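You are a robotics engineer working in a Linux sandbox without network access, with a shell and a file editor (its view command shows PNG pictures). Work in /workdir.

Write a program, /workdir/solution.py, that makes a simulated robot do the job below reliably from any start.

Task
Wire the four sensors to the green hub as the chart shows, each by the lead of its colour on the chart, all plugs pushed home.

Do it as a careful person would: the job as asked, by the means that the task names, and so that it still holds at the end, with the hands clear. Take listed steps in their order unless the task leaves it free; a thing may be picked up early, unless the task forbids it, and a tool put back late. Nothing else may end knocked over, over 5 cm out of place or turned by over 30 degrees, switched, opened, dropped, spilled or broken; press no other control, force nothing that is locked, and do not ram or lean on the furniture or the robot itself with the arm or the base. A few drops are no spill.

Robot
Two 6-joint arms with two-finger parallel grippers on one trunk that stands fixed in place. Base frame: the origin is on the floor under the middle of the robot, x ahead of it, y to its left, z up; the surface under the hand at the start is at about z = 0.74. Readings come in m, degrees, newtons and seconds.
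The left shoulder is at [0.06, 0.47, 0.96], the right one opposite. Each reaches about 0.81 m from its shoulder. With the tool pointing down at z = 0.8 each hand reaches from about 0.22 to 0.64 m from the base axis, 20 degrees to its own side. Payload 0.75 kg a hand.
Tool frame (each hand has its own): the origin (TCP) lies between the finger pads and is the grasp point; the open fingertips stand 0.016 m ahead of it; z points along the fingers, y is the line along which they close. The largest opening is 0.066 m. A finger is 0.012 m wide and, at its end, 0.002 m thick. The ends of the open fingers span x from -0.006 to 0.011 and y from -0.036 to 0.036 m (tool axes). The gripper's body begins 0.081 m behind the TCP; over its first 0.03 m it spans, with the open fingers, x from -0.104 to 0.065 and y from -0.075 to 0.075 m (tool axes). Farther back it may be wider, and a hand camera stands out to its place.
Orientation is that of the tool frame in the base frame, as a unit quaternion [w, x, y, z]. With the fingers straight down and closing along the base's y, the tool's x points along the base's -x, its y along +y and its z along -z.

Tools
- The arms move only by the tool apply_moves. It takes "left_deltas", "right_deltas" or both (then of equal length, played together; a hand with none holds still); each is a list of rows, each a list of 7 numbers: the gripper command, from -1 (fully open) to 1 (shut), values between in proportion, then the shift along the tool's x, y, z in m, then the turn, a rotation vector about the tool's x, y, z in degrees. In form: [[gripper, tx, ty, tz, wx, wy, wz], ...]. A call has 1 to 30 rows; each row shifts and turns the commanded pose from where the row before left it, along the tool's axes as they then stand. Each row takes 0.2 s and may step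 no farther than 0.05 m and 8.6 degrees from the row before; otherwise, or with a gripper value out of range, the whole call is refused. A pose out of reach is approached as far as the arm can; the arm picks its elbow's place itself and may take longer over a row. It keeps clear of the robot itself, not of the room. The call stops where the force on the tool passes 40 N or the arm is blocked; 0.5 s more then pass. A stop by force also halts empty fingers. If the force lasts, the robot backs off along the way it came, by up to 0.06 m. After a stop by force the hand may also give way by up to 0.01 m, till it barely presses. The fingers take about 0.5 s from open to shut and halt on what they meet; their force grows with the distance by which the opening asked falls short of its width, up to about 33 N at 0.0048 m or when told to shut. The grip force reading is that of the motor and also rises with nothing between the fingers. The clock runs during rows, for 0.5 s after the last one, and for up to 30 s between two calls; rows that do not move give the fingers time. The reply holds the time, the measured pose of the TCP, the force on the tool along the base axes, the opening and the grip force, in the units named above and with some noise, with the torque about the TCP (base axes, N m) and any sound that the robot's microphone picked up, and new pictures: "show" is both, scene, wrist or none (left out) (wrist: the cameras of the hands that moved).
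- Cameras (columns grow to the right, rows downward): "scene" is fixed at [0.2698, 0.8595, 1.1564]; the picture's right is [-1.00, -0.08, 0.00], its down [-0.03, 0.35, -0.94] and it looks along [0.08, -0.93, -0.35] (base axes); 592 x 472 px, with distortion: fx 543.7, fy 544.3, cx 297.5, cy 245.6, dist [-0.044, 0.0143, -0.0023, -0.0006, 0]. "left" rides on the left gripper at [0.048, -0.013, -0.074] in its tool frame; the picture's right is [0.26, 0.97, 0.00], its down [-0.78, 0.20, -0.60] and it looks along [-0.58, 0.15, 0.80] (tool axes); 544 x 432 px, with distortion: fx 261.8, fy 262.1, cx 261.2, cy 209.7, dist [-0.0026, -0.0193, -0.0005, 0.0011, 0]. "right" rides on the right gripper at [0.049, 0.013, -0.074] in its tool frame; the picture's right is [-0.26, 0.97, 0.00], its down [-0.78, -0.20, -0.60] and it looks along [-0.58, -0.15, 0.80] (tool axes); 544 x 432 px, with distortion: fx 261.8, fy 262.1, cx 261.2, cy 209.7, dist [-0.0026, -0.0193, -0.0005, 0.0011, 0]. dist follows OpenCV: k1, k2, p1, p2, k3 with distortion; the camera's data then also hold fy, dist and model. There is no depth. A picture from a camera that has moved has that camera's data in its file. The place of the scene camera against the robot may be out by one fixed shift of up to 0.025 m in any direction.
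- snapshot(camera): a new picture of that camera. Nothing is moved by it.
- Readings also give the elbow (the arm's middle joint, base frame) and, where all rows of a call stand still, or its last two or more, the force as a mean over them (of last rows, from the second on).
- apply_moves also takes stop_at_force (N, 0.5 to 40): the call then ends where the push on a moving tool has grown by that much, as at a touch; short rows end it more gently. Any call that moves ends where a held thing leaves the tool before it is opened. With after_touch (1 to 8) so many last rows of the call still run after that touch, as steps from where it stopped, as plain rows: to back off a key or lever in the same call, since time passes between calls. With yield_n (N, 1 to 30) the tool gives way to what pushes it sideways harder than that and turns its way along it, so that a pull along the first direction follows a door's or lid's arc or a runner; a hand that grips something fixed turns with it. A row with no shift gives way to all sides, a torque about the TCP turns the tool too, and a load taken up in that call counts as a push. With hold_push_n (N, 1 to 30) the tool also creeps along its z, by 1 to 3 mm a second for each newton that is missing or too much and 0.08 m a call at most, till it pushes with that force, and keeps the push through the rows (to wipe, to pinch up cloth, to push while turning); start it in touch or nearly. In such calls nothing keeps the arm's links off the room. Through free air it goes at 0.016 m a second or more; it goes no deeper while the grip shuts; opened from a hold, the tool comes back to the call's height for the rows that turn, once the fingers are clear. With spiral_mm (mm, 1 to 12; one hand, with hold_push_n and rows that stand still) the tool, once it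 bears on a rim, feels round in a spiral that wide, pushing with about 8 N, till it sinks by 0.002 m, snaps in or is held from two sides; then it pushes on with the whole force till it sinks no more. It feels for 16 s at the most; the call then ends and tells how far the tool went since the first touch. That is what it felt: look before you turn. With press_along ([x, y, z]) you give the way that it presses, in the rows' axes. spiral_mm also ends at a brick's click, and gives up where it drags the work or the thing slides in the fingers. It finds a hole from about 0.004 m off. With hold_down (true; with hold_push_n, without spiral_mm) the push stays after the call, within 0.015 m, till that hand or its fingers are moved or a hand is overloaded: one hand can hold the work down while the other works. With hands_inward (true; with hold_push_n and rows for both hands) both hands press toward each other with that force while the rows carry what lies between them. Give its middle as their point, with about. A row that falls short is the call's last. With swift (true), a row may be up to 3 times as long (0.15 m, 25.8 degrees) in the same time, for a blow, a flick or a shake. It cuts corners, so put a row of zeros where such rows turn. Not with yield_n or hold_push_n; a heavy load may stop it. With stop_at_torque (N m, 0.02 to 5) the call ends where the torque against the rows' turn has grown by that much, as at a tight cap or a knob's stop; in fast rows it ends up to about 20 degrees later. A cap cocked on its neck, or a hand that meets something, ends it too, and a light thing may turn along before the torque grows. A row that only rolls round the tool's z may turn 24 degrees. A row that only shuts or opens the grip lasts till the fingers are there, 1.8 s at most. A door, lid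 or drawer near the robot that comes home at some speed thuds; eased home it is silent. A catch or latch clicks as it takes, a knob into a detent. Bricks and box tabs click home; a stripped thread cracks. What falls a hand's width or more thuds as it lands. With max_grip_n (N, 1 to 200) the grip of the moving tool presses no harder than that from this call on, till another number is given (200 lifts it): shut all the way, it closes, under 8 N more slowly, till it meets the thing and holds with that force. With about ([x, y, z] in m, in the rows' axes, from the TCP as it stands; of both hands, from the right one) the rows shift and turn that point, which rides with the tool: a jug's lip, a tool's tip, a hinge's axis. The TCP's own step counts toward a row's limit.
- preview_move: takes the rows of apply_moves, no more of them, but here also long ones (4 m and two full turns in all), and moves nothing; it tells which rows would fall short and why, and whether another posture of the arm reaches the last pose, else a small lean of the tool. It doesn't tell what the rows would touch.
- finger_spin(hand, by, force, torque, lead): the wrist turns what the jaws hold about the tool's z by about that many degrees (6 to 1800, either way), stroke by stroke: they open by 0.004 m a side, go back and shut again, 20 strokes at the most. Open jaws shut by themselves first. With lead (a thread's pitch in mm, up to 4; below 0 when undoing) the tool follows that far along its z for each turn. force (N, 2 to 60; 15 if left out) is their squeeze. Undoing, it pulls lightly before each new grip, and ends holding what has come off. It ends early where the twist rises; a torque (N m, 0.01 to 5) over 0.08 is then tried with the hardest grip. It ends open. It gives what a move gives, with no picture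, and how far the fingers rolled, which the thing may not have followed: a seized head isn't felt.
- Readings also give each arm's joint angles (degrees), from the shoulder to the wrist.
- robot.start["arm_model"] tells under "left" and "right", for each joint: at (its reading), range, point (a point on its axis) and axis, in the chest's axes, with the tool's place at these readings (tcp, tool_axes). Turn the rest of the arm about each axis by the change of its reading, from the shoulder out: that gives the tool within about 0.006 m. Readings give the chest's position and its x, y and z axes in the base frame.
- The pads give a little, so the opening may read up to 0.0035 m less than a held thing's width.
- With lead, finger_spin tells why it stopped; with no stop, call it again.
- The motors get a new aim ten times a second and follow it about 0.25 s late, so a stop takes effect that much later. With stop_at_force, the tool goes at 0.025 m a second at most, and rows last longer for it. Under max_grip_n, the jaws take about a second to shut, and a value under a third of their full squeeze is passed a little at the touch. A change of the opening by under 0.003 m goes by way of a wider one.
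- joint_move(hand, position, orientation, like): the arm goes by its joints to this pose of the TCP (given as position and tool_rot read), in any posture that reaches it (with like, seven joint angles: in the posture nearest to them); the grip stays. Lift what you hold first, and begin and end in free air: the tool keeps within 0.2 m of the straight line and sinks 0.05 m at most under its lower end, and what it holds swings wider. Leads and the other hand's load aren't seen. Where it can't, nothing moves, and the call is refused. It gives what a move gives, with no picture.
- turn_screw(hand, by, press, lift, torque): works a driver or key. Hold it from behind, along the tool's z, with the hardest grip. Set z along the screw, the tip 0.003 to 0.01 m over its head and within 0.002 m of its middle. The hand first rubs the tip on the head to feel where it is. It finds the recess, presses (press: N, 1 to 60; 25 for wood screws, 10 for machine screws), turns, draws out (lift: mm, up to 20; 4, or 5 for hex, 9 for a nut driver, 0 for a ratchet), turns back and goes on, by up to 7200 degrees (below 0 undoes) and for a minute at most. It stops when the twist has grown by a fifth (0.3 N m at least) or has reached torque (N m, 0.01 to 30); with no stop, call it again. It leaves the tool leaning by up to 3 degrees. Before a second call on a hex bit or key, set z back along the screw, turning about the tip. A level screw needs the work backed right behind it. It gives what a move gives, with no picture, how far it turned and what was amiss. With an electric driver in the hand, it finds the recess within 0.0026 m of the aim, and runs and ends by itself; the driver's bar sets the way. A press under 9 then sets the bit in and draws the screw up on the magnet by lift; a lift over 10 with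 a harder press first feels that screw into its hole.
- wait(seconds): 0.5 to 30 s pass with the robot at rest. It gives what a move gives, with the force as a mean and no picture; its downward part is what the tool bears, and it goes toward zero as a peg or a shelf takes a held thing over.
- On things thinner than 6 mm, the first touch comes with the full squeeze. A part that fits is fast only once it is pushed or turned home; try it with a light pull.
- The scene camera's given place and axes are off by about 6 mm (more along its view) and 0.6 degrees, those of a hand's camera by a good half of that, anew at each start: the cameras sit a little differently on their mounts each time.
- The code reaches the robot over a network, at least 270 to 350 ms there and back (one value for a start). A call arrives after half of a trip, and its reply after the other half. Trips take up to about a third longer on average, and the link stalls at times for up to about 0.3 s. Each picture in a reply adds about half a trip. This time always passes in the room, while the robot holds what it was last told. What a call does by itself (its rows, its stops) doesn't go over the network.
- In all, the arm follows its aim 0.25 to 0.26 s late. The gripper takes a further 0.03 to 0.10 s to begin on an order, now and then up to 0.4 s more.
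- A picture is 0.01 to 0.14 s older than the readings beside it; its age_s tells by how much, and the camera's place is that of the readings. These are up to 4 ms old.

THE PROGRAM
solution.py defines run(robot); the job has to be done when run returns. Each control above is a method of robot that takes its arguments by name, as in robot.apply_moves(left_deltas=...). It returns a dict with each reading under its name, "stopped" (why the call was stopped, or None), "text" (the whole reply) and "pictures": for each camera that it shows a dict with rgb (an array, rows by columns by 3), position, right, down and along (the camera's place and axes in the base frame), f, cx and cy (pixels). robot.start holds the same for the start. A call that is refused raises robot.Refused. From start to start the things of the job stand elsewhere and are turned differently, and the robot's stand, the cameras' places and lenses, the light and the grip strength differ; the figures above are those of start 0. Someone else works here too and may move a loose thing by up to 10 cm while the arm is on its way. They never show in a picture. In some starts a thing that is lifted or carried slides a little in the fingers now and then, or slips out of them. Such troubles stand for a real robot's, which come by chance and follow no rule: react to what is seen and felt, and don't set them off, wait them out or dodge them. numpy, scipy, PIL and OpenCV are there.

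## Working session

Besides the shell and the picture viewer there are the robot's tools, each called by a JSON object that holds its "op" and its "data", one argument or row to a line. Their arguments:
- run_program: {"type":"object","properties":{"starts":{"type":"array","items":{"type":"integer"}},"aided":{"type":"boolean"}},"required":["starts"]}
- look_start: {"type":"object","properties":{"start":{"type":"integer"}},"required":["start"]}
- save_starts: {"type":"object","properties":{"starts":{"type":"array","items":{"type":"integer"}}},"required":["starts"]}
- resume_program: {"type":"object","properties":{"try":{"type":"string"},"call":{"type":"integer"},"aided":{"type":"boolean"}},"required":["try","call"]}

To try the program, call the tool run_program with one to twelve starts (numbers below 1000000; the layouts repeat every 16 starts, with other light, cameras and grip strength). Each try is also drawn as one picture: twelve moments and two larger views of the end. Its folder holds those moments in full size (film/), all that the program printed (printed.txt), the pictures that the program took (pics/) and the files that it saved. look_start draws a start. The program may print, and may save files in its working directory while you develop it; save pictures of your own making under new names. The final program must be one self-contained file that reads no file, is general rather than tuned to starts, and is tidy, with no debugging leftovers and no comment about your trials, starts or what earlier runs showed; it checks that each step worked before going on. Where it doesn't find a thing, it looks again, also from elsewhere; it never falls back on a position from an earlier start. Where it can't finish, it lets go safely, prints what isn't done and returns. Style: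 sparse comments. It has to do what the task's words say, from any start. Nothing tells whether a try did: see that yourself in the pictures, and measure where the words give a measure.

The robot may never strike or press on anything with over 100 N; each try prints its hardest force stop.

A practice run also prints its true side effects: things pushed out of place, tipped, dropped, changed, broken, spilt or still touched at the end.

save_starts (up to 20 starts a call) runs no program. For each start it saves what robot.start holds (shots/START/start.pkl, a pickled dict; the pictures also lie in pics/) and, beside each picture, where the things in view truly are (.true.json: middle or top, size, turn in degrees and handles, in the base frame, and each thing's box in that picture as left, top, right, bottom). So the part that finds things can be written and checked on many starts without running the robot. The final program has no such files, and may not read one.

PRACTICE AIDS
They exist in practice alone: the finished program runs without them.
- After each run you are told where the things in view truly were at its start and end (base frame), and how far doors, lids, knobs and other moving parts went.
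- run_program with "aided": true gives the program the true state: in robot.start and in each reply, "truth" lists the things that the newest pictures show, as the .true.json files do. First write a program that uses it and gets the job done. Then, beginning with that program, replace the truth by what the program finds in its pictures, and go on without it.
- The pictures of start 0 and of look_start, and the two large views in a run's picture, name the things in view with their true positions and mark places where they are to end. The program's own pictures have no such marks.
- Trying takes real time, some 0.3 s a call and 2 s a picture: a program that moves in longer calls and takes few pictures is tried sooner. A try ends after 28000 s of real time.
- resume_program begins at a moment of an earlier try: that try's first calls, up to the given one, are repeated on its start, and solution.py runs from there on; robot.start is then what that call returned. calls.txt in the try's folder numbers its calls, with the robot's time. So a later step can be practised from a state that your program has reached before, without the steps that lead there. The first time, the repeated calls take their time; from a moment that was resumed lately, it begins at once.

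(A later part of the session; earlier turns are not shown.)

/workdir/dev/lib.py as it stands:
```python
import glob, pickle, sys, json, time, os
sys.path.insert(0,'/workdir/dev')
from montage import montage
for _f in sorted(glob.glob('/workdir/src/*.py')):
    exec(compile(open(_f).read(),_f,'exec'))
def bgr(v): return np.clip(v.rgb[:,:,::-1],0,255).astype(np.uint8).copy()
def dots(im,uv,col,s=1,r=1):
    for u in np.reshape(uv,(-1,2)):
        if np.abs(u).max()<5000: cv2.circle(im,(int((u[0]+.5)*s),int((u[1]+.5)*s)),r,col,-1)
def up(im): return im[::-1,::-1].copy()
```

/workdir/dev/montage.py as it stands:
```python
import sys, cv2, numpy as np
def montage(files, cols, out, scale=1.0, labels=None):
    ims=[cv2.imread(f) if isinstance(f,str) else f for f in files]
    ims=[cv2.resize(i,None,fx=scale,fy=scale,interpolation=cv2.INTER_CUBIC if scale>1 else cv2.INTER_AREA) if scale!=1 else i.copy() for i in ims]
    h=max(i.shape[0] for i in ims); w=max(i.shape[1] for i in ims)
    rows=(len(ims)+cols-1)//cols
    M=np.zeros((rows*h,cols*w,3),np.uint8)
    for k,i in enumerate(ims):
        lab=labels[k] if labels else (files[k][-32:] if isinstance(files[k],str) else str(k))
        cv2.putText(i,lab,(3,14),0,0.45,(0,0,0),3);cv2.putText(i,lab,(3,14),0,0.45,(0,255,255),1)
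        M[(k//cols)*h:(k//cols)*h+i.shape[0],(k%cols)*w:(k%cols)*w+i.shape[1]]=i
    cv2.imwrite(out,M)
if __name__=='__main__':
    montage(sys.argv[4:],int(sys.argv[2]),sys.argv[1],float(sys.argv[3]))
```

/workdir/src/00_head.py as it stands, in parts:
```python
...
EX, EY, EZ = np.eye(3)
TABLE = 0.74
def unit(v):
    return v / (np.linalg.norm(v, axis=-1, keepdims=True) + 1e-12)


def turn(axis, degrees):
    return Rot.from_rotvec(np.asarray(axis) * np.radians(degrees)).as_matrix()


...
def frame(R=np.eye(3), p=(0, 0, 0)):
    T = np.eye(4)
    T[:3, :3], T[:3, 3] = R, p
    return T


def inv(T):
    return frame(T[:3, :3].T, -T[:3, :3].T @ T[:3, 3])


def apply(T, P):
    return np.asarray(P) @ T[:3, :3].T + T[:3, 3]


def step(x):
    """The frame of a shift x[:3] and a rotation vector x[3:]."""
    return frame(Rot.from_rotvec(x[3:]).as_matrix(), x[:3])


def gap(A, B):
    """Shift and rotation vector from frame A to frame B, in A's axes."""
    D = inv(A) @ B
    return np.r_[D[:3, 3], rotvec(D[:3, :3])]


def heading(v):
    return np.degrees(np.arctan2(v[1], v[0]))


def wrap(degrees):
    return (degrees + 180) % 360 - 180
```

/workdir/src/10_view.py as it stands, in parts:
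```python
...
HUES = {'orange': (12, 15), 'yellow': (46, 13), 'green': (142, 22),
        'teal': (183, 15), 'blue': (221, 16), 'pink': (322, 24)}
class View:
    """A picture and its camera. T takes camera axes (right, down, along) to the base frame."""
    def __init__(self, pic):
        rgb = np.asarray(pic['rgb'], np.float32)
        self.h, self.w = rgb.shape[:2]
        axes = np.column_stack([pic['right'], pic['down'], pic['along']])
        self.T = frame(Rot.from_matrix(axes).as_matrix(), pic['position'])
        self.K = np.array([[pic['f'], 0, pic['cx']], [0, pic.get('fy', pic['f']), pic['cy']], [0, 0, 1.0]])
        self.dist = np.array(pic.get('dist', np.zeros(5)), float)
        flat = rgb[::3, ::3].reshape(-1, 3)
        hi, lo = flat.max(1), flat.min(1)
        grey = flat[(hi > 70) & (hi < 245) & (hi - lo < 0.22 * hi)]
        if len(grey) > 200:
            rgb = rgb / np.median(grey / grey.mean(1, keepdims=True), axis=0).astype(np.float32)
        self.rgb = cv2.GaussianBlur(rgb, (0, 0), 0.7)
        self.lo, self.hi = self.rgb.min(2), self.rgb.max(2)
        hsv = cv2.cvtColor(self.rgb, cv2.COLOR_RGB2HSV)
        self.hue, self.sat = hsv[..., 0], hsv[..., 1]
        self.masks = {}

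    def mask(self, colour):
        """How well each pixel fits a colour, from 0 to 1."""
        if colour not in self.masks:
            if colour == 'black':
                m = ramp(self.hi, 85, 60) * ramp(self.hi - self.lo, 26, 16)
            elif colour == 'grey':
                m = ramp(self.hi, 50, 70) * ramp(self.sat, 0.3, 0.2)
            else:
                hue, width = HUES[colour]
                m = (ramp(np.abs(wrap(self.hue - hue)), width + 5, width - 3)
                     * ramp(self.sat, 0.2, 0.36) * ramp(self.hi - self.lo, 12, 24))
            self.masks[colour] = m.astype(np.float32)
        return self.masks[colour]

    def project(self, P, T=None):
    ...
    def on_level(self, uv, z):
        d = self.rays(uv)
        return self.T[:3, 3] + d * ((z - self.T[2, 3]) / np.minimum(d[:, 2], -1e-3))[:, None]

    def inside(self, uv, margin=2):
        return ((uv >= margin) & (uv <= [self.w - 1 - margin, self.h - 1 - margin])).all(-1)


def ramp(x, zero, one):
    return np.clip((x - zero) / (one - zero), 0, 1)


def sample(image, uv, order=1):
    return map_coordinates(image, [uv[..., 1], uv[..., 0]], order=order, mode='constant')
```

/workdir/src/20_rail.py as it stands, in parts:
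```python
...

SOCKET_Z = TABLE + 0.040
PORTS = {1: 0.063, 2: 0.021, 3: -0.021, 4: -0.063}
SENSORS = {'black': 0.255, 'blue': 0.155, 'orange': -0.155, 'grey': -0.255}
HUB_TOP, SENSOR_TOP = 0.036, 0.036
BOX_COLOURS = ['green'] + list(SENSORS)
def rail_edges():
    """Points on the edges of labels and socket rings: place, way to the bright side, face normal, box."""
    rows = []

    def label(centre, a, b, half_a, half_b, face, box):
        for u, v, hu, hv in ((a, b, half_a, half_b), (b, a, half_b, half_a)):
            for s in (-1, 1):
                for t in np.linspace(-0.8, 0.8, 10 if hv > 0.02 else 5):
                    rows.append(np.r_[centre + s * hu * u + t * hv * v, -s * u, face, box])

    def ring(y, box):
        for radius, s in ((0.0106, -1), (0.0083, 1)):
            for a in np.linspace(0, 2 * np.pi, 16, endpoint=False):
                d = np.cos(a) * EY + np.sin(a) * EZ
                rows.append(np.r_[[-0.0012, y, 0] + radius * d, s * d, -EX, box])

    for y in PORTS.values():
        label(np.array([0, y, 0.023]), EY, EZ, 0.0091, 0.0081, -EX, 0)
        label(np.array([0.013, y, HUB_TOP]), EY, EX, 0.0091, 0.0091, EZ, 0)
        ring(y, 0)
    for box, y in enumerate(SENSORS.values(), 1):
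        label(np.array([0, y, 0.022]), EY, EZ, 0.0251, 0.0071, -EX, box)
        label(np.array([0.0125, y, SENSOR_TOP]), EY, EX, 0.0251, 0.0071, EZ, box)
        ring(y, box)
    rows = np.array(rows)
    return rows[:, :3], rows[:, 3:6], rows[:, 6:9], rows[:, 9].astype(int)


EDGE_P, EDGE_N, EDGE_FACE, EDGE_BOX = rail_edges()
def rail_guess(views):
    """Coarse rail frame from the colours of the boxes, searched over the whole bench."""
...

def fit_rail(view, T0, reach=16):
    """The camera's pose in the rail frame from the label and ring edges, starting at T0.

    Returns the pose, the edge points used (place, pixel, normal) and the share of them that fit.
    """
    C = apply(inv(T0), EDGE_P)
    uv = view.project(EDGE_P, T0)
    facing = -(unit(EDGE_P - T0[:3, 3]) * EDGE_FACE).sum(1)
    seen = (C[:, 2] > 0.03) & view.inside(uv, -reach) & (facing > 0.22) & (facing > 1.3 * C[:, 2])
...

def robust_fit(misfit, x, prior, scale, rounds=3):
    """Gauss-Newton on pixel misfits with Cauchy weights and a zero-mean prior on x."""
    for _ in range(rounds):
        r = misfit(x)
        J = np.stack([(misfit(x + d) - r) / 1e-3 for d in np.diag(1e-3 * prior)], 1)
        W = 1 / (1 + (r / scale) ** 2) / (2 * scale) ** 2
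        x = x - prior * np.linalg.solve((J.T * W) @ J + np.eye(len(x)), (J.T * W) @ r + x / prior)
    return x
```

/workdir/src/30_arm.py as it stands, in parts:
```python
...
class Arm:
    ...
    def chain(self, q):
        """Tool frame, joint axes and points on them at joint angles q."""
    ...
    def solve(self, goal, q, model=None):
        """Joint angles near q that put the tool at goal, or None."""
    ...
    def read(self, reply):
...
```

```bash
cd /workdir; python3 - <<'E'
s=open('src/20_rail.py').read()
a=s.index("def fit_rail"); b=s.index("def robust_fit")
new='''def fit_rail(view, T0, reach=14, wide=False):
    """The camera's pose in the rail frame from the label and ring edges, starting at T0.

    Returns the pose, its information matrix (camera axes) and the edge points that fit; or None.
    """
    C = apply(inv(T0), EDGE_P)
    uv = view.project(EDGE_P, T0)
    facing = -(unit(EDGE_P - T0[:3, 3]) * EDGE_FACE).sum(1)
    seen = (C[:, 2] > 0.03) & view.inside(uv, -reach) & (facing > 0.25) & (facing > 1.5 * C[:, 2])
    if seen.sum() < 25:
        return None
    P, N, F, box, uv = EDGE_P[seen], EDGE_N[seen], EDGE_FACE[seen], EDGE_BOX[seen], uv[seen]
    n = unit(view.project(P + 1e-4 * np.cross(N, F), T0) - uv) @ [[0, 1], [-1, 0]]
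    n *= np.sign(((view.project(P + 1e-4 * N, T0) - uv) * n).sum(1))[:, None]
    level = np.log(view.lo + 25)

    def strength(at, order=1, base=1.0):
        """Contrast across the edge at pixels (point, trial, 2), where its dark side has the box's colour."""
        m = base * n[:, None]
        rise = sample(level, at + m, order) - sample(level, at - m, order)
        for b, colour in enumerate(BOX_COLOURS):
            k = box == b
            rise[k] *= 0.15 + 0.85 * sample(view.mask(colour), at[k] - m[k] - n[k, None], 0)
            rise[k] *= 2.0 if colour == 'grey' else 1
        return rise * view.inside(at, 3)

    shifts = np.stack(np.meshgrid(*[np.arange(-reach, reach + 1, 2.0)] * 2), -1).reshape(-1, 2)
    nearness = 1 - 0.15 * (shifts ** 2).sum(1) / reach ** 2
    middle, trials = uv[view.inside(uv, -reach)].mean(0), []
    for zoom in (0.92, 0.96, 1, 1.04, 1.08) if wide else (0.975, 1, 1.025):
        for roll in (-5, -2.5, 0, 2.5, 5) if wide else (-1.5, 0, 1.5):
            at = middle + zoom * (uv - middle) @ turn(EZ, roll)[:2, :2]
            score = np.clip(strength(at[:, None] + shifts, 0, 1.5) - 0.08, 0, 0.4).sum(0) * nearness
            trials.append((score.max(), at + shifts[score.argmax()]))

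    def refine(at):
        prior = np.r_[[0.012] * 3, [0.05] * 3]
        x = np.zeros(6)
        for span in (4, 3, 3, 2, 1.5, 1.5):
            ts = np.arange(-span, span + 0.01, 0.5)
            g = strength(at[:, None] + n[:, None] * ts[:, None])
            k = np.argmax(np.minimum(g, 0.5) * (1 - 0.4 * (ts / span) ** 2), axis=1)
            e = at + n * ts[k, None]
            fine = np.arange(-1.5, 1.51, 0.25)
            line = e[:, None] + n[:, None] * fine[:, None]
            rise = sample(view.lo, line + 0.8 * n[:, None]) - sample(view.lo, line - 0.8 * n[:, None])
            w = np.maximum(rise - 0.75 * rise.max(1, keepdims=True), 0) + 1e-9
            e = e + n * (w @ fine / w.sum(1))[:, None]
            ok = (g[np.arange(len(k)), k] > 0.12) & (rise[:, 1:-1].max(1) > rise[:, [0, -1]].max(1))
            if ok.sum() < 20:
                return 0, None
            x, info = robust_fit(lambda x: ((view.project(P[ok], T0 @ step(x)) - e[ok]) * n[ok]).sum(1),
                                 x, prior, span / 4)
            at = view.project(P, T0 @ step(x))
        ok &= np.abs(((at - e) * n).sum(1)) < 0.7
        return ok.sum(), (T0 @ step(x), info, np.flatnonzero(seen)[ok])

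    trials.sort(key=lambda t: -t[0])
    return max((refine(at) for _, at in trials[:3 if wide else 2]), key=lambda r: r[0])[1]


def robust_fit(misfit, x, prior, scale, rounds=3):
    """Gauss-Newton on pixel misfits with Cauchy weights and a zero-mean prior. Gives x and its information."""
    for _ in range(rounds):
        r = misfit(x)
        J = np.stack([(misfit(x + d) - r) / 1e-3 for d in np.diag(1e-3 * prior)], 1)
        JW = J.T / (1 + (r / scale) ** 2) / (2 * scale) ** 2
        x = x - prior * np.linalg.solve(JW @ J + np.eye(len(x)), JW @ r + x / prior)
    return x, JW @ J / np.outer(prior, prior)

'''
open('src/20_rail.py','w').write(s[:a]+new)
E
cat > dev/cal3.py <<'E'
exec(open('dev/lib.py').read())
np.set_printoptions(precision=1,suppress=True,linewidth=170)
class FakeRobot:
    def __init__(s,st): s.start=st
def load(run):
    st,log=pickle.load(open(f'runs/{run}/log.pkl','rb'))
    G=rail_guess([View(p) for p in st['pictures'].values()])
    out={}
    for side in ('left','right'):
        a=Arm(FakeRobot(st),side); data=[]; corr=np.eye(4)
        x=np.zeros(15)
        def cam(x,q): return inv(frame(turn(EZ,x[14]*57.3),[x[12],x[13],0])@G)@a.chain(q+x[:6]*57.3)[0]@a.mount@step(x[6:12])
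        prior=np.r_[[.02]*6,[.003]*3,[.006]*3,.02,.02,.04]
        for k,(s,cmd,r) in enumerate(log):
            if s!=side: continue
            a.read(r); v=View(r['pictures'][side]); q=a.solve(v.T@inv(a.mount),a.q)
            t=time.time(); f=fit_rail(v,cam(x,q),*((30,True) if len(data)<2 else (20,False))); t=time.time()-t
            if f is None or len(f[2])<45: print(side,k,'none'); continue
            L=np.linalg.cholesky(np.linalg.inv(np.linalg.inv(f[1]+np.eye(6))+np.diag(np.r_[[.001]*3,[.005]*3]**2))).T
            e0=gap(f[0],cam(x,q))
            data.append(dict(q=q,T=f[0],L=L,info=f[1],v=v,idx=f[2],cmd=cmd,r=r,k=k))
            x=least_squares(lambda x:np.r_[np.concatenate([d['L']@gap(d['T'],cam(x,d['q'])) for d in data]),x/prior],x,x_scale=prior,loss='soft_l1',f_scale=2).x
            if '-v' in sys.argv: print(side,k,len(f[2]),f'{t:.1f}s',e0[:3]*1e3,np.degrees(e0[3:]))
        print(run,side,'dq',x[:6]*57.3,'mount',x[6:9]*1e3,x[9:12]*57.3,'rail',(frame(turn(EZ,x[14]*57.3),[x[12],x[13],0])@G)[:2,3]*1e3,heading(G[:,0])+x[14]*57.3)
        for d in data:
            e=gap(d['T']@inv(a.mount),cam(x,d['q'])@inv(a.mount)); sd=np.sqrt(np.diag(np.linalg.inv(d['info'])))
            print('   ',d['k'],len(d['idx']),e[:3]*1e3,np.degrees(e[3:]),'sd',sd[:3]*1e3,np.degrees(sd[3:]))
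        out[side]=(a,data,G)
    return out
if __name__=='__main__':
    al={r:load(r) for r in sys.argv[1:] if r[0]!='-'}
    pickle.dump(al,open('out/cal.pkl','wb'))
E
python3 dev/cal3.py 005_start0 005_start1 005_start12 > out/cal.txt; head -42 out/cal.txt; grep dq out/cal.txt
```

```text
005_start0 left dq [-0.9 -0.   0.2 -0.1  1.9 -0.3] mount [ 2.9 -2.  -3.5] [-0.3 -0.1 -0.1] rail [521.3  98. ] 0.6438434552832938
    0 172 [-3.1 -0.4 -1.4] [-0.1  1.  -0.1] sd [1.2 2.9 0.7] [0.5 0.2 0.1]
    1 378 [ 0.2 -0.3  0.1] [ 0.2 -0.2  0. ] sd [0.5 1.1 0.4] [0.3 0.1 0.1]
    2 329 [ 0.3 -0.6 -0. ] [ 0.  -0.4  0. ] sd [0.4 0.8 0.2] [0.2 0.1 0. ]
    3 231 [ 0.4 -0.1 -0.2] [-0.  -0.6  0.1] sd [0.4 0.6 0.1] [0.2 0.2 0. ]
    4 131 [ 0.8  0.1 -0.4] [ 0.  -0.4  0.1] sd [0.3 0.9 0.1] [0.4 0.1 0.1]
    5 81 [-1.9 -0.8 -1.3] [-0.7  2.7 -0.7] sd [1.  1.1 0.4] [0.5 0.4 0.1]
    6 87 [-0.6  1.1  1.4] [0.4 0.7 0.4] sd [0.8 0.9 0.4] [0.4 0.3 0.1]
    7 183 [ 0.2  1.4 -0.2] [0.5 0.1 0.2] sd [0.8 1.2 0.2] [0.3 0.2 0.1]
    8 159 [ 0.1 -0.4  0.1] [-0.1  0.1 -0.1] sd [0.8 0.9 0.2] [0.2 0.2 0.2]
    9 177 [0.1 0.2 0.3] [0.1 0.1 0. ] sd [0.8 0.7 0.2] [0.2 0.2 0.2]
    10 234 [-0.2 -0.2 -1.1] [-0.2  0.1  0. ] sd [0.6 1.8 0.5] [0.4 0.2 0.3]
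    11 240 [ 0.1 -0.3 -0.4] [-0.  -0.1  0.1] sd [0.9 2.5 0.9] [0.6 0.2 0.1]
    12 234 [0.6 0.1 0.4] [ 0.1 -0.2 -0. ] sd [0.5 1.5 0.5] [0.4 0.1 0.1]
    13 140 [ 0.3  1.1 -0.8] [0.1 0.2 0.1] sd [1.2 1.5 0.7] [0.3 0.3 0.2]
    14 117 [0.3 0.2 0.1] [-0.1  0.1 -0. ] sd [1.6 1.2 0.7] [0.2 0.5 0.3]
    15 155 [-0.7  0.4  0.6] [0.1 0.1 0.1] sd [1.1 1.7 0.3] [0.4 0.2 0.2]
    16 250 [-0.9 -1.3 -0.3] [-0.5  0.3 -0.7] sd [0.9 1.1 0.2] [0.3 0.2 0.1]
    17 240 [-0.8  1.5 -1.5] [0.4 0.5 0.2] sd [1.9 2.6 0.9] [0.5 0.3 0.1]
005_start0 right dq [-0.5  0.   0.2  0.8  1.  -3.5] mount [-0.  -0.1  8.5] [ 0.   0.2 -0.1] rail [518.1  91.5] 0.3265151706808478
    18 131 [-5.6 -2.6 -2.4] [-0.4  1.6  0.1] sd [2.5 3.2 0.8] [0.6 0.5 0.1]
    19 350 [ 0.2  0.4 -0.4] [-0.  -0.2  0.1] sd [0.5 1.  0.4] [0.3 0.1 0.1]
    20 332 [ 0.8  0.7 -0.5] [ 0.  -0.4 -0. ] sd [0.3 0.6 0.2] [0.2 0.1 0. ]
    21 226 [ 1.3  0.9 -0.5] [ 0.1 -0.5 -0.1] sd [0.3 0.5 0.1] [0.2 0.1 0. ]
    22 75 [-1.4  0.3  0.3] [ 0.   1.8 -0.1] sd [2.3 0.9 0.4] [0.4 1.  0.2]
    23 71 [ 1.6 -0.2 -0.7] [-0.1 -0.3 -0.4] sd [0.9 1.1 0.3] [0.5 0.4 0.2]
    24 74 [-0.8 -0.   1.8] [0.9 0.9 0.8] sd [2.1 0.9 0.4] [0.4 0.9 0.3]
    25 127 [-0.9 -2.7  1.4] [-1.1  0.2 -0.6] sd [1.2 1.4 0.6] [0.4 0.3 0.2]
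    26 137 [ 0.5 -2.4  0.7] [-0.9 -0.2 -0.2] sd [1.  0.8 0.3] [0.2 0.3 0.2]
    27 101 [-0.2  0.7  0.1] [0.1 0.1 0.1] sd [1.1 1.1 0.3] [0.3 0.3 0.4]
    28 155 [-0.9  1.  -1.3] [-0.2  0.  -0.1] sd [1.  1.9 0.8] [0.5 0.3 0.4]
    29 193 [ 0.1  0.7 -1.7] [-0.1  0.  -0. ] sd [1.2 2.5 1.1] [0.6 0.3 0.1]
    30 166 [ 0.8  0.4 -0.8] [-0.  -0.   0.2] sd [0.6 1.5 0.6] [0.4 0.1 0.1]
    31 140 [-2.9  3.9 -1.9] [1.4 1.3 1. ] sd [1.7 1.4 0.9] [0.3 0.4 0.3]
    32 73 [-1.1 -0.9 -3.6] [ 0.9  1.3 -0.3] sd [1.2 1.8 0.8] [0.3 0.4 0.4]
    33 91 [-2.8  2.7  1.7] [1.4 0.5 0.5] sd [3.1 2.2 1. ] [0.5 0.8 0.4]
    34 232 [-0.1 -0.  -0.6] [0.3 0.2 0.3] sd [0.8 1.  0.2] [0.3 0.2 0.1]
    35 192 [-0.3 -1.1 -0.7] [-0.3  0.   0.1] sd [1.8 3.1 1.2] [0.6 0.3 0.1]
005_start1 left dq [ 0.2  0.   0.2 -2.9 -1.8  1.7] mount [ 1.9 -1.2  5.6] [ 0.3 -0.1 -0.2] rail [532.5 -54.7] 0.15493533695748374
    0 146 [-3.6  0.8 -0.4] [0.1 0.8 0.1] sd [1.4 3.2 1. ] [0.6 0.3 0.1]
    1 333 [-1.  -0.3 -0. ] [0.1 0.  0. ] sd [0.6 1.3 0.5] [0.3 0.1 0.1]
    2 296 [ 0.3 -1.   0.1] [-0.1 -0.2  0. ] sd [0.5 0.9 0.3] [0.3 0.1 0. ]
005_start0 left dq [-0.9 -0.   0.2 -0.1  1.9 -0.3] mount [ 2.9 -2.  -3.5] [-0.3 -0.1 -0.1] rail [521.3  98. ] 0.6438434552832938
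005_start0 right dq [-0.5  0.   0.2  0.8  1.  -3.5] mount [-0.  -0.1  8.5] [ 0.   0.2 -0.1] rail [518.1  91.5] 0.3265151706808478
005_start1 left dq [ 0.2  0.   0.2 -2.9 -1.8  1.7] mount [ 1.9 -1.2  5.6] [ 0.3 -0.1 -0.2] rail [532.5 -54.7] 0.15493533695748374
005_start1 right dq [-0.9  0.3 -0.3  0.2  1.3 -4.8] mount [-1.4 -1.5  5.8] [-0.1 -0.  -0.2] rail [524.7 -66.6] -0.704236435722762
005_start12 left dq [-0.6 -0.1  0.   0.2 -0.8 -0.8] mount [3.6 0.5 0.1] [-0.2 -0.1 -0. ] rail [529.9  -6.9] 0.24798077451061085
005_start12 right dq [ 0.2 -0.2  0.2  2.8 -2.3  0.3] mount [-0.7 -3.9  2.7] [-0.5  0.   0.1] rail [520.5   3.3] 1.704877285117016
```

```bash
cd /workdir; cat > dev/cal4.py <<'E'
exec(open('dev/lib.py').read())
class FakeRobot: pass
al=pickle.load(open('out/cal.pkl','rb'))
# per-edge group parameters
P,N,F,B=EDGE_P,EDGE_N,EDGE_FACE,EDGE_BOX
ring=np.abs(P[:,0]+0.0012)<1e-9; top=F[:,2]>.5; hub=B==0; front=~ring&~top
ys=np.array([0]+list(SENSORS.values()))
basis={}
def add(n,mask,vec): basis[n]=mask[:,None]*np.broadcast_to(vec,P.shape)
for nm,m in (('hub',hub),('sen',~hub)):
    add(nm+'_topz',m&top,EZ); add(nm+'_topx',m&top,EX); add(nm+'_topgrowx',m&top&(abs(N[:,0])>.5),-N); add(nm+'_topgrowy',m&top&(abs(N[:,1])>.5),-N)
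    add(nm+'_frz',m&front,EZ); add(nm+'_frgrowz',m&front&(abs(N[:,2])>.5),-N); add(nm+'_frgrowy',m&front&(abs(N[:,1])>.5),-N)
    add(nm+'_ringx',m&ring,EX); add(nm+'_ringgrow',m&ring,-N)
add('sen_x',~hub,EX); add('sen_z',~hub,EZ)
for b in range(1,5): add(f'y{b}',B==b,EY)
keys=list(basis); Bm=np.stack([basis[k] for k in keys])
obs=[]
for run,o in al.items():
  for side,(a,data,G) in o.items():
    for d in data:
        if len(d['idx'])>110: obs.append([d['v'],d['T'],d['idx']])
z=np.zeros(len(keys))
for it in range(6):
    Pm=P+np.tensordot(z,Bm,1); H=np.eye(len(z))*1e3; g=np.zeros(len(z)); keep=[]; rs=[]
    for o in obs:
        v,T,_=o; C=apply(inv(T),Pm); uv=v.project(Pm,T); facing=-(unit(Pm-T[:3,3])*F).sum(1)
        i=np.flatnonzero((C[:,2]>.03)&(C[:,2]<.25)&v.inside(uv,5)&(facing>.25)&(facing>2*C[:,2]))
        if len(i)<30: continue
        uv=uv[i]; n=unit(v.project(Pm[i]+1e-4*np.cross(N[i],F[i]),T)-uv)@[[0,1],[-1,0]]; n*=np.sign(((v.project(Pm[i]+1e-4*N[i],T)-uv)*n).sum(1))[:,None]
        fine=np.arange(-2.5,2.51,.25); line=uv[:,None]+n[:,None]*fine[:,None]
        rise=sample(v.lo,line+.8*n[:,None])-sample(v.lo,line-.8*n[:,None]); w=np.maximum(rise-.75*rise.max(1,keepdims=True),0)+1e-9
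        r=-(w@fine/w.sum(1)); col=np.choose(B[i],[sample(v.mask(c),uv-2*n,0) for c in BOX_COLOURS])
        ok=(rise.max(1)>10)&(rise[:,1:-1].max(1)>rise[:,[0,-1]].max(1))&(col>.5)
        if ok.sum()<30: continue
        i,uv,n,r=i[ok],uv[ok],n[ok],r[ok]
        Jp=np.stack([((v.project(Pm[i],T@step(e*1e-5))-uv)*n).sum(1)/1e-5 for e in np.eye(6)],1)
        Jz=np.stack([((v.project(Pm[i]+b[i]*1e-5,T)-uv)*n).sum(1)/1e-5 for b in Bm],1)
        W=1/(1+(r/.4)**2); A=np.linalg.inv((Jp.T*W)@Jp+np.eye(6)*1e2); Bx=(Jp.T*W)@Jz; bp=(Jp.T*W)@r
        H+=(Jz.T*W)@Jz-Bx.T@A@Bx; g+=(Jz.T*W)@r-Bx.T@A@bp; keep.append((o,A,Bx,bp)); rs.append(r)
    dz=-np.linalg.solve(H,g); z+=dz
    for o,A,Bx,bp in keep: o[1]=o[1]@step(-A@(bp+Bx@dz))
    print(np.median(abs(np.concatenate(rs))))
print({k:round(float(v)*1e3,2) for k,v in zip(keys,z)})
E
python3 dev/cal4.py
```

```text
0.23355929472944867
0.12578621485874358
0.11380714354498525
0.11385488534394862
0.1138841901005662
0.1135581974637932
{'hub_topz': 0.27, 'hub_topx': 0.2, 'hub_topgrowx': 0.6, 'hub_topgrowy': 0.14, 'hub_frz': -0.11, 'hub_frgrowz': 0.13, 'hub_frgrowy': 0.13, 'hub_ringx': 0.2, 'hub_ringgrow': 0.25, 'sen_topz': -1.73, 'sen_topx': 0.82, 'sen_topgrowx': 0.56, 'sen_topgrowy': 0.13, 'sen_frz': -0.11, 'sen_frgrowz': 0.08, 'sen_frgrowy': 0.1, 'sen_ringx': 0.18, 'sen_ringgrow': 0.24, 'sen_x': 0.06, 'sen_z': -0.05, 'y1': 0.22, 'y2': 0.07, 'y3': -0.09, 'y4': -0.32}
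```

```bash
cd /workdir; sed -i 's/HUB_TOP, SENSOR_TOP = 0.036, 0.036/HUB_TOP, SENSOR_TOP = 0.0362, 0.0342/; s/\[0.013, y, HUB_TOP\]), EY, EX, 0.0091, 0.0091/[0.0132, y, HUB_TOP]), EY, EX, 0.0092, 0.0096/; s/\[0.0125, y, SENSOR_TOP\]), EY, EX, 0.0251, 0.0071/[0.0133, y, SENSOR_TOP]), EY, EX, 0.0252, 0.0076/; s/((0.0106, -1), (0.0083, 1))/((0.0108, -1), (0.0081, 1))/; s/\[-0.0012, y, 0\]/[-0.001, y, 0]/; s/\[0, y, 0.023\]), EY, EZ, 0.0091, 0.0081/[0, y, 0.0229]), EY, EZ, 0.0092, 0.0082/; s/\[0, y, 0.022\]), EY, EZ, 0.0251, 0.0071/[0, y, 0.0219]), EY, EZ, 0.0252, 0.0072/' src/20_rail.py
python3 dev/cal3.py 005_start0 005_start1 005_start12 > out/cal.txt; head -19 out/cal.txt | cut -d s -f1; grep dq out/cal.txt
cat > /tmp/p.py <<'E'
exec(open('dev/lib.py').read())
class FakeRobot: pass
al=pickle.load(open('out/cal.pkl','rb'))
ims=[];labs=[]
for run,o in al.items():
  for side,(a,data,G) in o.items():
    for d in data:
        v=d['v']; 
        if len(d['idx'])<150: continue
        v.T=G@d['T']
        tr=d['r']['truth']
        for t in tr:
            if 'plug' not in t['name']: continue
            c=np.array(t['centre']); dv=c-v.T[:3,3]
            yaw=t['yaw']+90; ax=turn(EZ,yaw)@EX
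            if np.linalg.norm(dv)>.17 or abs(unit(dv)@ax)>.25 or not v.inside(v.project(c),50): continue
            c[2]=.7475
            side_=unit(np.cross(ax,dv))
            s,u=np.meshgrid(np.arange(-.06,.06,.0002),np.arange(-.03,.03,.0002))
            c=v.on_level([v.project(c)],.7475)[0]
            uv=v.project(c+s[...,None]*ax+u[...,None]*side_).astype(np.float32)
            im=cv2.remap(d['r']['pictures'][side]['rgb'][:,:,::-1],uv[...,0],uv[...,1],cv2.INTER_CUBIC)
            for k in range(0,600,25): cv2.line(im,(k,290),(k,300 if k%50 else 280),(0,255,255))
            ims.append(im); labs.append(f"{run} {d['k']} {np.linalg.norm(dv):.2f}")
print(len(ims)); montage(ims[:9],3,'out/a.png',1,labs)
E
python3 /tmp/p.py
```

```text
005_
    0 181 [-4.2 -0.3 -2.3] [-0.1  1.1 -0.1] 
    1 422 [-1.4 -0.6 -0.2] [0.2 0.2 0.1] 
    2 354 [-0.7 -1.   0.2] [ 0.1 -0.  -0. ] 
    3 243 [ 0.  -0.4  0.1] [ 0.  -0.2  0. ] 
    4 152 [0.6 0.1 0.1] [ 0.1 -0.2  0.1] 
    5 102 [0.4 0.4 0.2] [ 0.1 -0.3  0.1] 
    6 109 [0.9 0.4 0.2] [-0.2  0.3 -0.2] 
    7 245 [-0.1  0.7 -0.3] [ 0.   0.1 -0. ] 
    8 177 [ 0.1 -0.1 -0.1] [ 0.   0.2 -0.1] 
    9 198 [0.1 0.2 0.3] [ 0.2  0.2 -0.1] 
    10 252 [-0.2 -0.2 -0.6] [-0.1 -0.   0. ] 
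    11 252 [ 0.2 -0.3 -0.7] [ 0.1 -0.   0.1] 
    12 286 [0.7 0.1 0.5] [ 0.1 -0.1 -0. ] 
    13 180 [ 0.1  0.5 -0.4] [-0.1  0.2  0. ] 
    14 144 [0.  0.7 0.2] [-0.   0.1  0.2] 
    15 209 [-0.8  0.9  0.6] [0.1 0.1 0.3] 
    16 285 [-1.3 -1.5 -0.3] [-0.4  0.3 -0.6] 
    17 257 [-1.6  1.  -3.6] [0.2 0.9 0.1] 
005_start0 left dq [-0.8  0.1 -0.1 -0.1  1.9 -0.2] mount [ 2.5 -2.9 -3. ] [-0.4 -0.1 -0.1] rail [522.2  96.3] 0.7572716295200743
005_start0 right dq [-0.5  0.1  0.1  0.9  1.  -3.5] mount [ 0.4 -0.7  8.8] [-0.   0.2 -0.1] rail [517.5  92.6] 0.22944465086955357
005_start1 left dq [ 0.2  0.1  0.  -2.7 -1.6  1.8] mount [ 1.6 -1.2  4.9] [ 0.3 -0.1 -0.3] rail [531.7 -55.2] 0.3262084981166815
005_start1 right dq [-0.8  0.3 -0.4  0.2  1.1 -4.8] mount [-1.6 -2.1  6.5] [-0.1  0.  -0.2] rail [525.4 -65.8] -0.6905527510895586
005_start12 left dq [-0.6  0.1 -0.3  0.2 -0.7 -0.7] mount [ 3.3  0.5 -0.4] [-0.2 -0.1 -0.1] rail [529.9  -7.8] 0.3513601622278659
005_start12 right dq [ 0.3  0.   0.   2.8 -2.3  0.3] mount [-0.5 -3.8  2.2] [-0.5  0.1  0.1] rail [520.3   4.2] 1.5579947631469775
2
```

View /workdir/out/a.png

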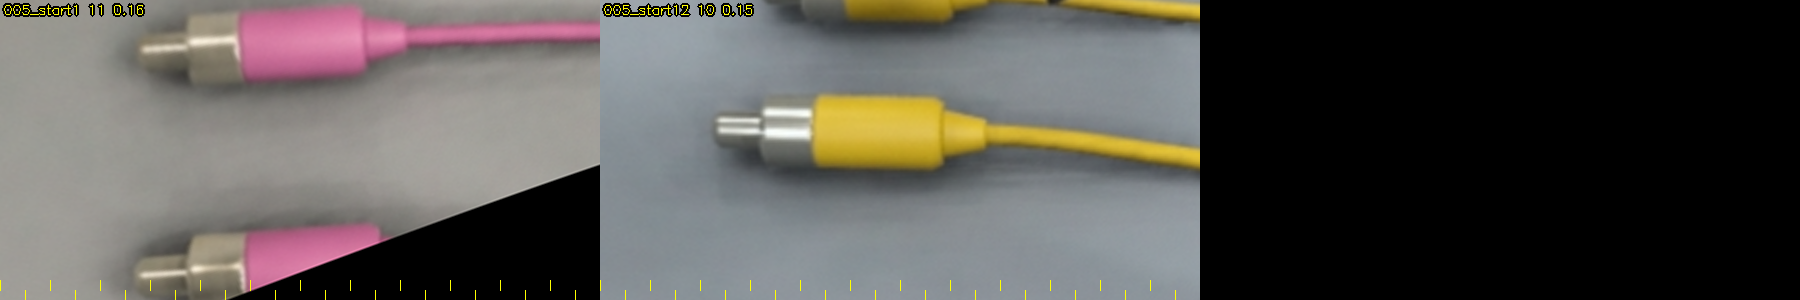

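```bash
cd /workdir; sed -i 's/SOCKET_Z = TABLE + 0.040/SOCKET_Z = TABLE + 0.0435/' src/20_rail.py
python3 - <<'E'
s=open('src/10_view.py').read()
s=s.replace("""        self.rgb = cv2.GaussianBlur""","""        self.light = np.median(grey[:, 1]) if len(grey) > 200 else 130.0
        self.rgb = cv2.GaussianBlur""")
s=s.replace("m = ramp(self.hi, 85, 60) * ramp(self.hi - self.lo, 26, 16)","m = ramp(self.hi / np.clip(self.light, 100, 150), 0.66, 0.46) * ramp(self.hi - self.lo, 26, 16)")
open('src/10_view.py','w').write(s)
E
cat > src/25_plug.py <<'E'

# ---------------------------------------------------------------- plugs
# Plug frame: origin in the middle of the coloured body, x toward the pin. Profiles are (x, radius).

RADIUS, TIP, SHOULDER = 0.0075, 0.0343, 0.0243
BODY = ((0.0133, RADIUS), (-0.0118, RADIUS), (-0.0133, 0.006))
RELIEF = ((-0.0133, 0.0045), (-0.0227, 0.003))
COLLAR = ((SHOULDER, 0.0062), (SHOULDER - 0.001, 0.0072), (0.0133, 0.0072))
PIN = ((TIP, 0.0026), (TIP - 0.0012, 0.0037), (SHOULDER, 0.0037))


def plug_frame(p, axis):
    x = unit(np.asarray(axis, float))
    y = unit(np.cross(EZ, x))
    return frame(np.column_stack([x, y, np.cross(x, y)]), p)


def outline(view, T, profile, spacing=2.5):
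    """Points round a part's outline: plug frame places, outward picture normals, and the polygon."""
    a = np.linspace(0, 2 * np.pi, 40, endpoint=False)
    P = np.vstack([np.c_[np.full(len(a), x), r * np.cos(a), r * np.sin(a)] for x, r in profile])
    uv = view.project(apply(T, P)).astype(np.float32)
    k = cv2.convexHull(uv, returnPoints=False)[:, 0]
    k = np.r_[k, k[0]]
    sides = np.diff(uv[k], axis=0)
    run = np.r_[0, np.cumsum(np.linalg.norm(sides, axis=1) + 1e-6)]
    s = np.arange(0, run[-1], max(spacing, run[-1] / 90))
    i = np.searchsorted(run, s, side='right') - 1
    t = ((s - run[i]) / (run[i + 1] - run[i]))[:, None]
    n = unit(sides[i] @ [[0, -1], [1, 0]])
    n *= np.sign(((uv[k[i]] - uv.mean(0)) * n).sum(1))[:, None]
    return P[k[i]] * (1 - t) + P[k[i + 1]] * t, n, uv[k]


def within(polygon, uv, margin=0.0):
    return np.array([cv2.pointPolygonTest(polygon, (float(u), float(v)), True) > -margin for u, v in uv], bool)


def tint(view, colour):
    """A smooth picture that is high on a lead's colour."""
    if colour == 'black':
        return -0.8 * np.log(view.hi + 15)
    return view.sat * ramp(np.abs(wrap(view.hue - HUES[colour][0])), 50, 25) * ramp(view.hi, 10, 30)


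def fit_lying(view, colour, T):
    """Refines the frame of a plug that lies about level, from its coloured outline. Gives it and the share that fits."""
    image = tint(view, colour)
    prior = np.array([0.004, 0.004, 0.002, 1e-4, 0.05, 0.2])
    T0, x = T, np.zeros(6)
    for span in (5, 3, 2, 2):
        (Pb, nb, body), (Pr, nr, relief) = outline(view, T, BODY), outline(view, T, RELIEF)
        kb = ~within(relief, view.project(apply(T, Pb)), 1)
        kr = ~within(body, view.project(apply(T, Pr)), 1) & (Pr[:, 0] > -0.022)
        P, n = np.vstack([Pb[kb], Pr[kr]]), np.vstack([nb[kb], nr[kr]])
        at = view.project(apply(T, P))
        ts = np.arange(-span, span + 0.01, 0.25)
        line = at[:, None] + n[:, None] * ts[:, None]
        g = sample(image, line - n[:, None]) - sample(image, line + n[:, None])
        g *= sample(view.mask(colour), line - 1.5 * n[:, None]) * (sample(view.clear, line, 0) > 0)
        k = np.argmax(g * (1 - 0.3 * (ts / span) ** 2), axis=1)
        ok, e = g[np.arange(len(k)), k] > 0.1, at + n * ts[k, None]
        if ok.sum() < 8:
            return T0, 0.0
        x, _ = robust_fit(lambda x: ((view.project(apply(T0 @ step(x), P[ok])) - e[ok]) * n[ok]).sum(1),
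                          x, prior, span / 3)
        T = T0 @ step(x)
    miss = np.abs(((view.project(apply(T, P)) - e) * n).sum(1))
    return T, float(np.mean(ok & (miss < 1.3)))


def find_plugs(view, colour, allowed):
    """Plugs of a colour that lie on the table where allowed(points) holds: a list of (score, frame)."""
    mask = view.mask(colour) * view.clear
    level = TABLE + RADIUS
    thick = cv2.distanceTransform(cv2.morphologyEx((mask > 0.5).astype(np.uint8), cv2.MORPH_CLOSE, np.ones((2, 2))),
                                  cv2.DIST_L2, 5)
    rows, cols = np.nonzero((thick >= 2.5) & (thick >= cv2.dilate(thick, np.ones((5, 5)))))
    if not len(rows):
        return []
    spots = view.on_level(np.c_[cols, rows], level)
    size = thick[rows, cols] * apply(inv(view.T), spots)[:, 2] / view.K[0, 0]
    keep = (size > 0.0042) & (size < 0.017) & allowed(spots)
    seeds = []
    for p in spots[keep][np.argsort(-size[keep])]:
        if all(np.linalg.norm(p - s) > 0.007 for s in seeds):
            seeds.append(p)
    smooth = cv2.GaussianBlur(mask, (0, 0), 1.0)
    found = []
    for seed in seeds[:40]:
        trials = []
        for yaw in range(0, 360, 10):
            R = turn(EZ, yaw)
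            wide = unit(np.cross(R[:, 0], seed - view.T[:3, 3]))
            lean = min(abs(unit(seed - view.T[:3, 3]) @ R[:, 0]), 0.9)
            hidden = RADIUS * lean / np.sqrt(1 - lean ** 2)
            probes = [(x, y, 1.0) for x in (-0.01, -0.004, 0.004, 0.01) for y in (-0.0045, 0, 0.0045)]
            probes += [(x - hidden, 0, 1.2) for x in (-0.016, -0.02, -0.026)]
            probes += [(0.018 + hidden, y, -1.5) for y in (-0.004, 0, 0.004)] + [(0.025 + hidden, 0, -1.5)]
            probes += [(x, y, -0.6) for x in (-0.008, 0, 0.008) for y in (-0.0105, 0.0105)]
            probes += [(-0.021 - hidden, y, -0.8) for y in (-0.007, 0.007)]
            x, y, w = np.array(probes).T
            shifts = np.array([(a, b, 0) for a in np.arange(-0.009, 0.0091, 0.003) for b in (-0.002, 0, 0.002)]) @ R.T
            uv = view.project(seed + shifts[:, None] + np.outer(x, R[:, 0]) + np.outer(y, wide))
            score = sample(smooth, uv, 0) @ w / w[w > 0].sum()
            trials.append((score.max(), frame(R, seed + shifts[score.argmax()])))
        score, T = max(trials, key=lambda t: t[0])
        if score < 0.5:
            continue
        T, share = fit_lying(view, colour, T)
        metal = view.project(apply(T, [(x, y, z) for x in (0.017, 0.021) for y, z in ((-0.004, 0.005), (0, 0.006), (0.004, 0.005))]))
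        shine = np.mean(sample(view.clear * (1 - view.mask(colour)), metal, 0))
        if share > 0.35 and shine > 0.4:
            found.append((score + share, T))
    plugs = []
    for score, T in sorted(found, key=lambda f: -f[0]):
        if all(np.linalg.norm(T[:3, 3] - U[:3, 3]) > 0.0125 for _, U in plugs):
            plugs.append((score, T))
    return plugs

E
cat > /tmp/p.py <<'E'
exec(open('dev/lib.py').read())
class FakeRobot: pass
al=pickle.load(open('out/cal.pkl','rb'))
ims=[]
for run,o in al.items():
  for side,(a,data,G) in o.items():
    fm=np.max([d['v'].hi for d in data],0)<80
    clear=1-cv2.dilate(cv2.morphologyEx(fm.astype(np.uint8),cv2.MORPH_OPEN,np.ones((3,3))),np.ones((5,5))).astype(np.float32)
    for d in data:
        if d['k']%18 not in (0,9,10,11,13,17): continue
        v=View(d['r']['pictures'][side]); v.T=frame(G[:3,:3],[G[0,3],G[1,3],SOCKET_Z])@d['T']; v.clear=clear
        out=f"{run} {d['k']}:"; im=bgr(v); t0=time.time()
        for col in ('pink','yellow','teal','black'):
            for sc,T in find_plugs(v,col,lambda P:(P[:,0]>.18)&(P[:,0]<G[0,3]-.01)&(abs(P[:,1])<.42)):
                c=apply(T,[.0058,0,0]); t=min([t for t in d['r']['truth'] if t['name']==col+' plug'],key=lambda t:np.linalg.norm(c-t['centre']))
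                out+=f" {col[0]}{sc:.2f}{np.round((c-t['centre'])*1e3).astype(int)}{wrap(2*(heading(T[:,0])-t['yaw']-90))/2:.0f}".replace('  ',' ')
                for prof in (BODY,COLLAR,PIN,RELIEF): cv2.polylines(im,[np.round(outline(v,T,prof)[2]*16).astype(np.int32)],True,(0,0,255),1,cv2.LINE_AA,4)
        if run=='005_start12': print(out,f'{time.time()-t0:.1f}s'); ims.append(up(im))
montage([ims[i] for i in (1,3,5,7,9,11)],3,'out/a.png')
E
python3 /tmp/p.py
```

```text
005_start12 0: p1.96[ -3 -14  1]3 y1.97[ 2 -12  0]2 y1.96[ 3 -10  0]4 t1.89[ 7 -16  1]2 t1.82[ 5 -17  0]4 0.3s
005_start12 9: y2.00[ 2 -12  0]2 y2.00[ 3 -10  0]2 0.1s
005_start12 10: y2.00[ 1 -12  1]1 y2.00[ 2 -10  1]2 t1.81[ 8 -17  0]3 0.1s
005_start12 11: p1.97[ -4 -14  0]4 p1.27[ -3 -16  1]2 y1.99[ 2 -12  0]3 y1.99[ 4 -10  0]4 0.2s
005_start12 13: p1.59[ -2 -19  0]4 y1.84[ 4 -10  0]2 y1.84[ 5 -8 0]3 t0.98[ 10 -12  1]0 0.2s
005_start12 17: p1.97[ -3 -15  1]3 p1.92[ -1 -17  1]3 y1.94[ 4 -10  0]6 y1.94[ 3 -12  0]1 y1.08[ 75 193  0]19 b1.58[ 10 -16 -1]5 b1.57[ 11 -23  0]1 0.3s
005_start12 18: y1.73[ 5 -8 -1]2 t1.98[ 9 -13  0]3 t1.98[ 11 -11  0]3 0.1s
005_start12 27: t1.99[10 -9 0]3 b1.35[ 12 -20 -1]1 0.2s
005_start12 28: t2.00[ 9 -11 -1]3 t2.00[11 -9 0]1 b1.62[ 10 -16 -3]2 0.2s
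005_start12 29: t2.00[ 11 -10  0]2 t2.00[ 9 -13 -1]3 b1.90[ 10 -17 -3]3 b1.45[ 9 -19 -2]5 0.1s
005_start12 31: t2.00[ 8 -13  0]3 t1.99[ 10 -11  0]3 b1.85[ 10 -20 -3]3 b1.53[ 13 -22  0]2 0.2s
005_start12 35: t1.97[ 8 -14  0]3 t1.97[ 10 -11  0]3 b1.93[ 10 -21 -1]5 b1.90[ 10 -19 -1]3 0.1s
```

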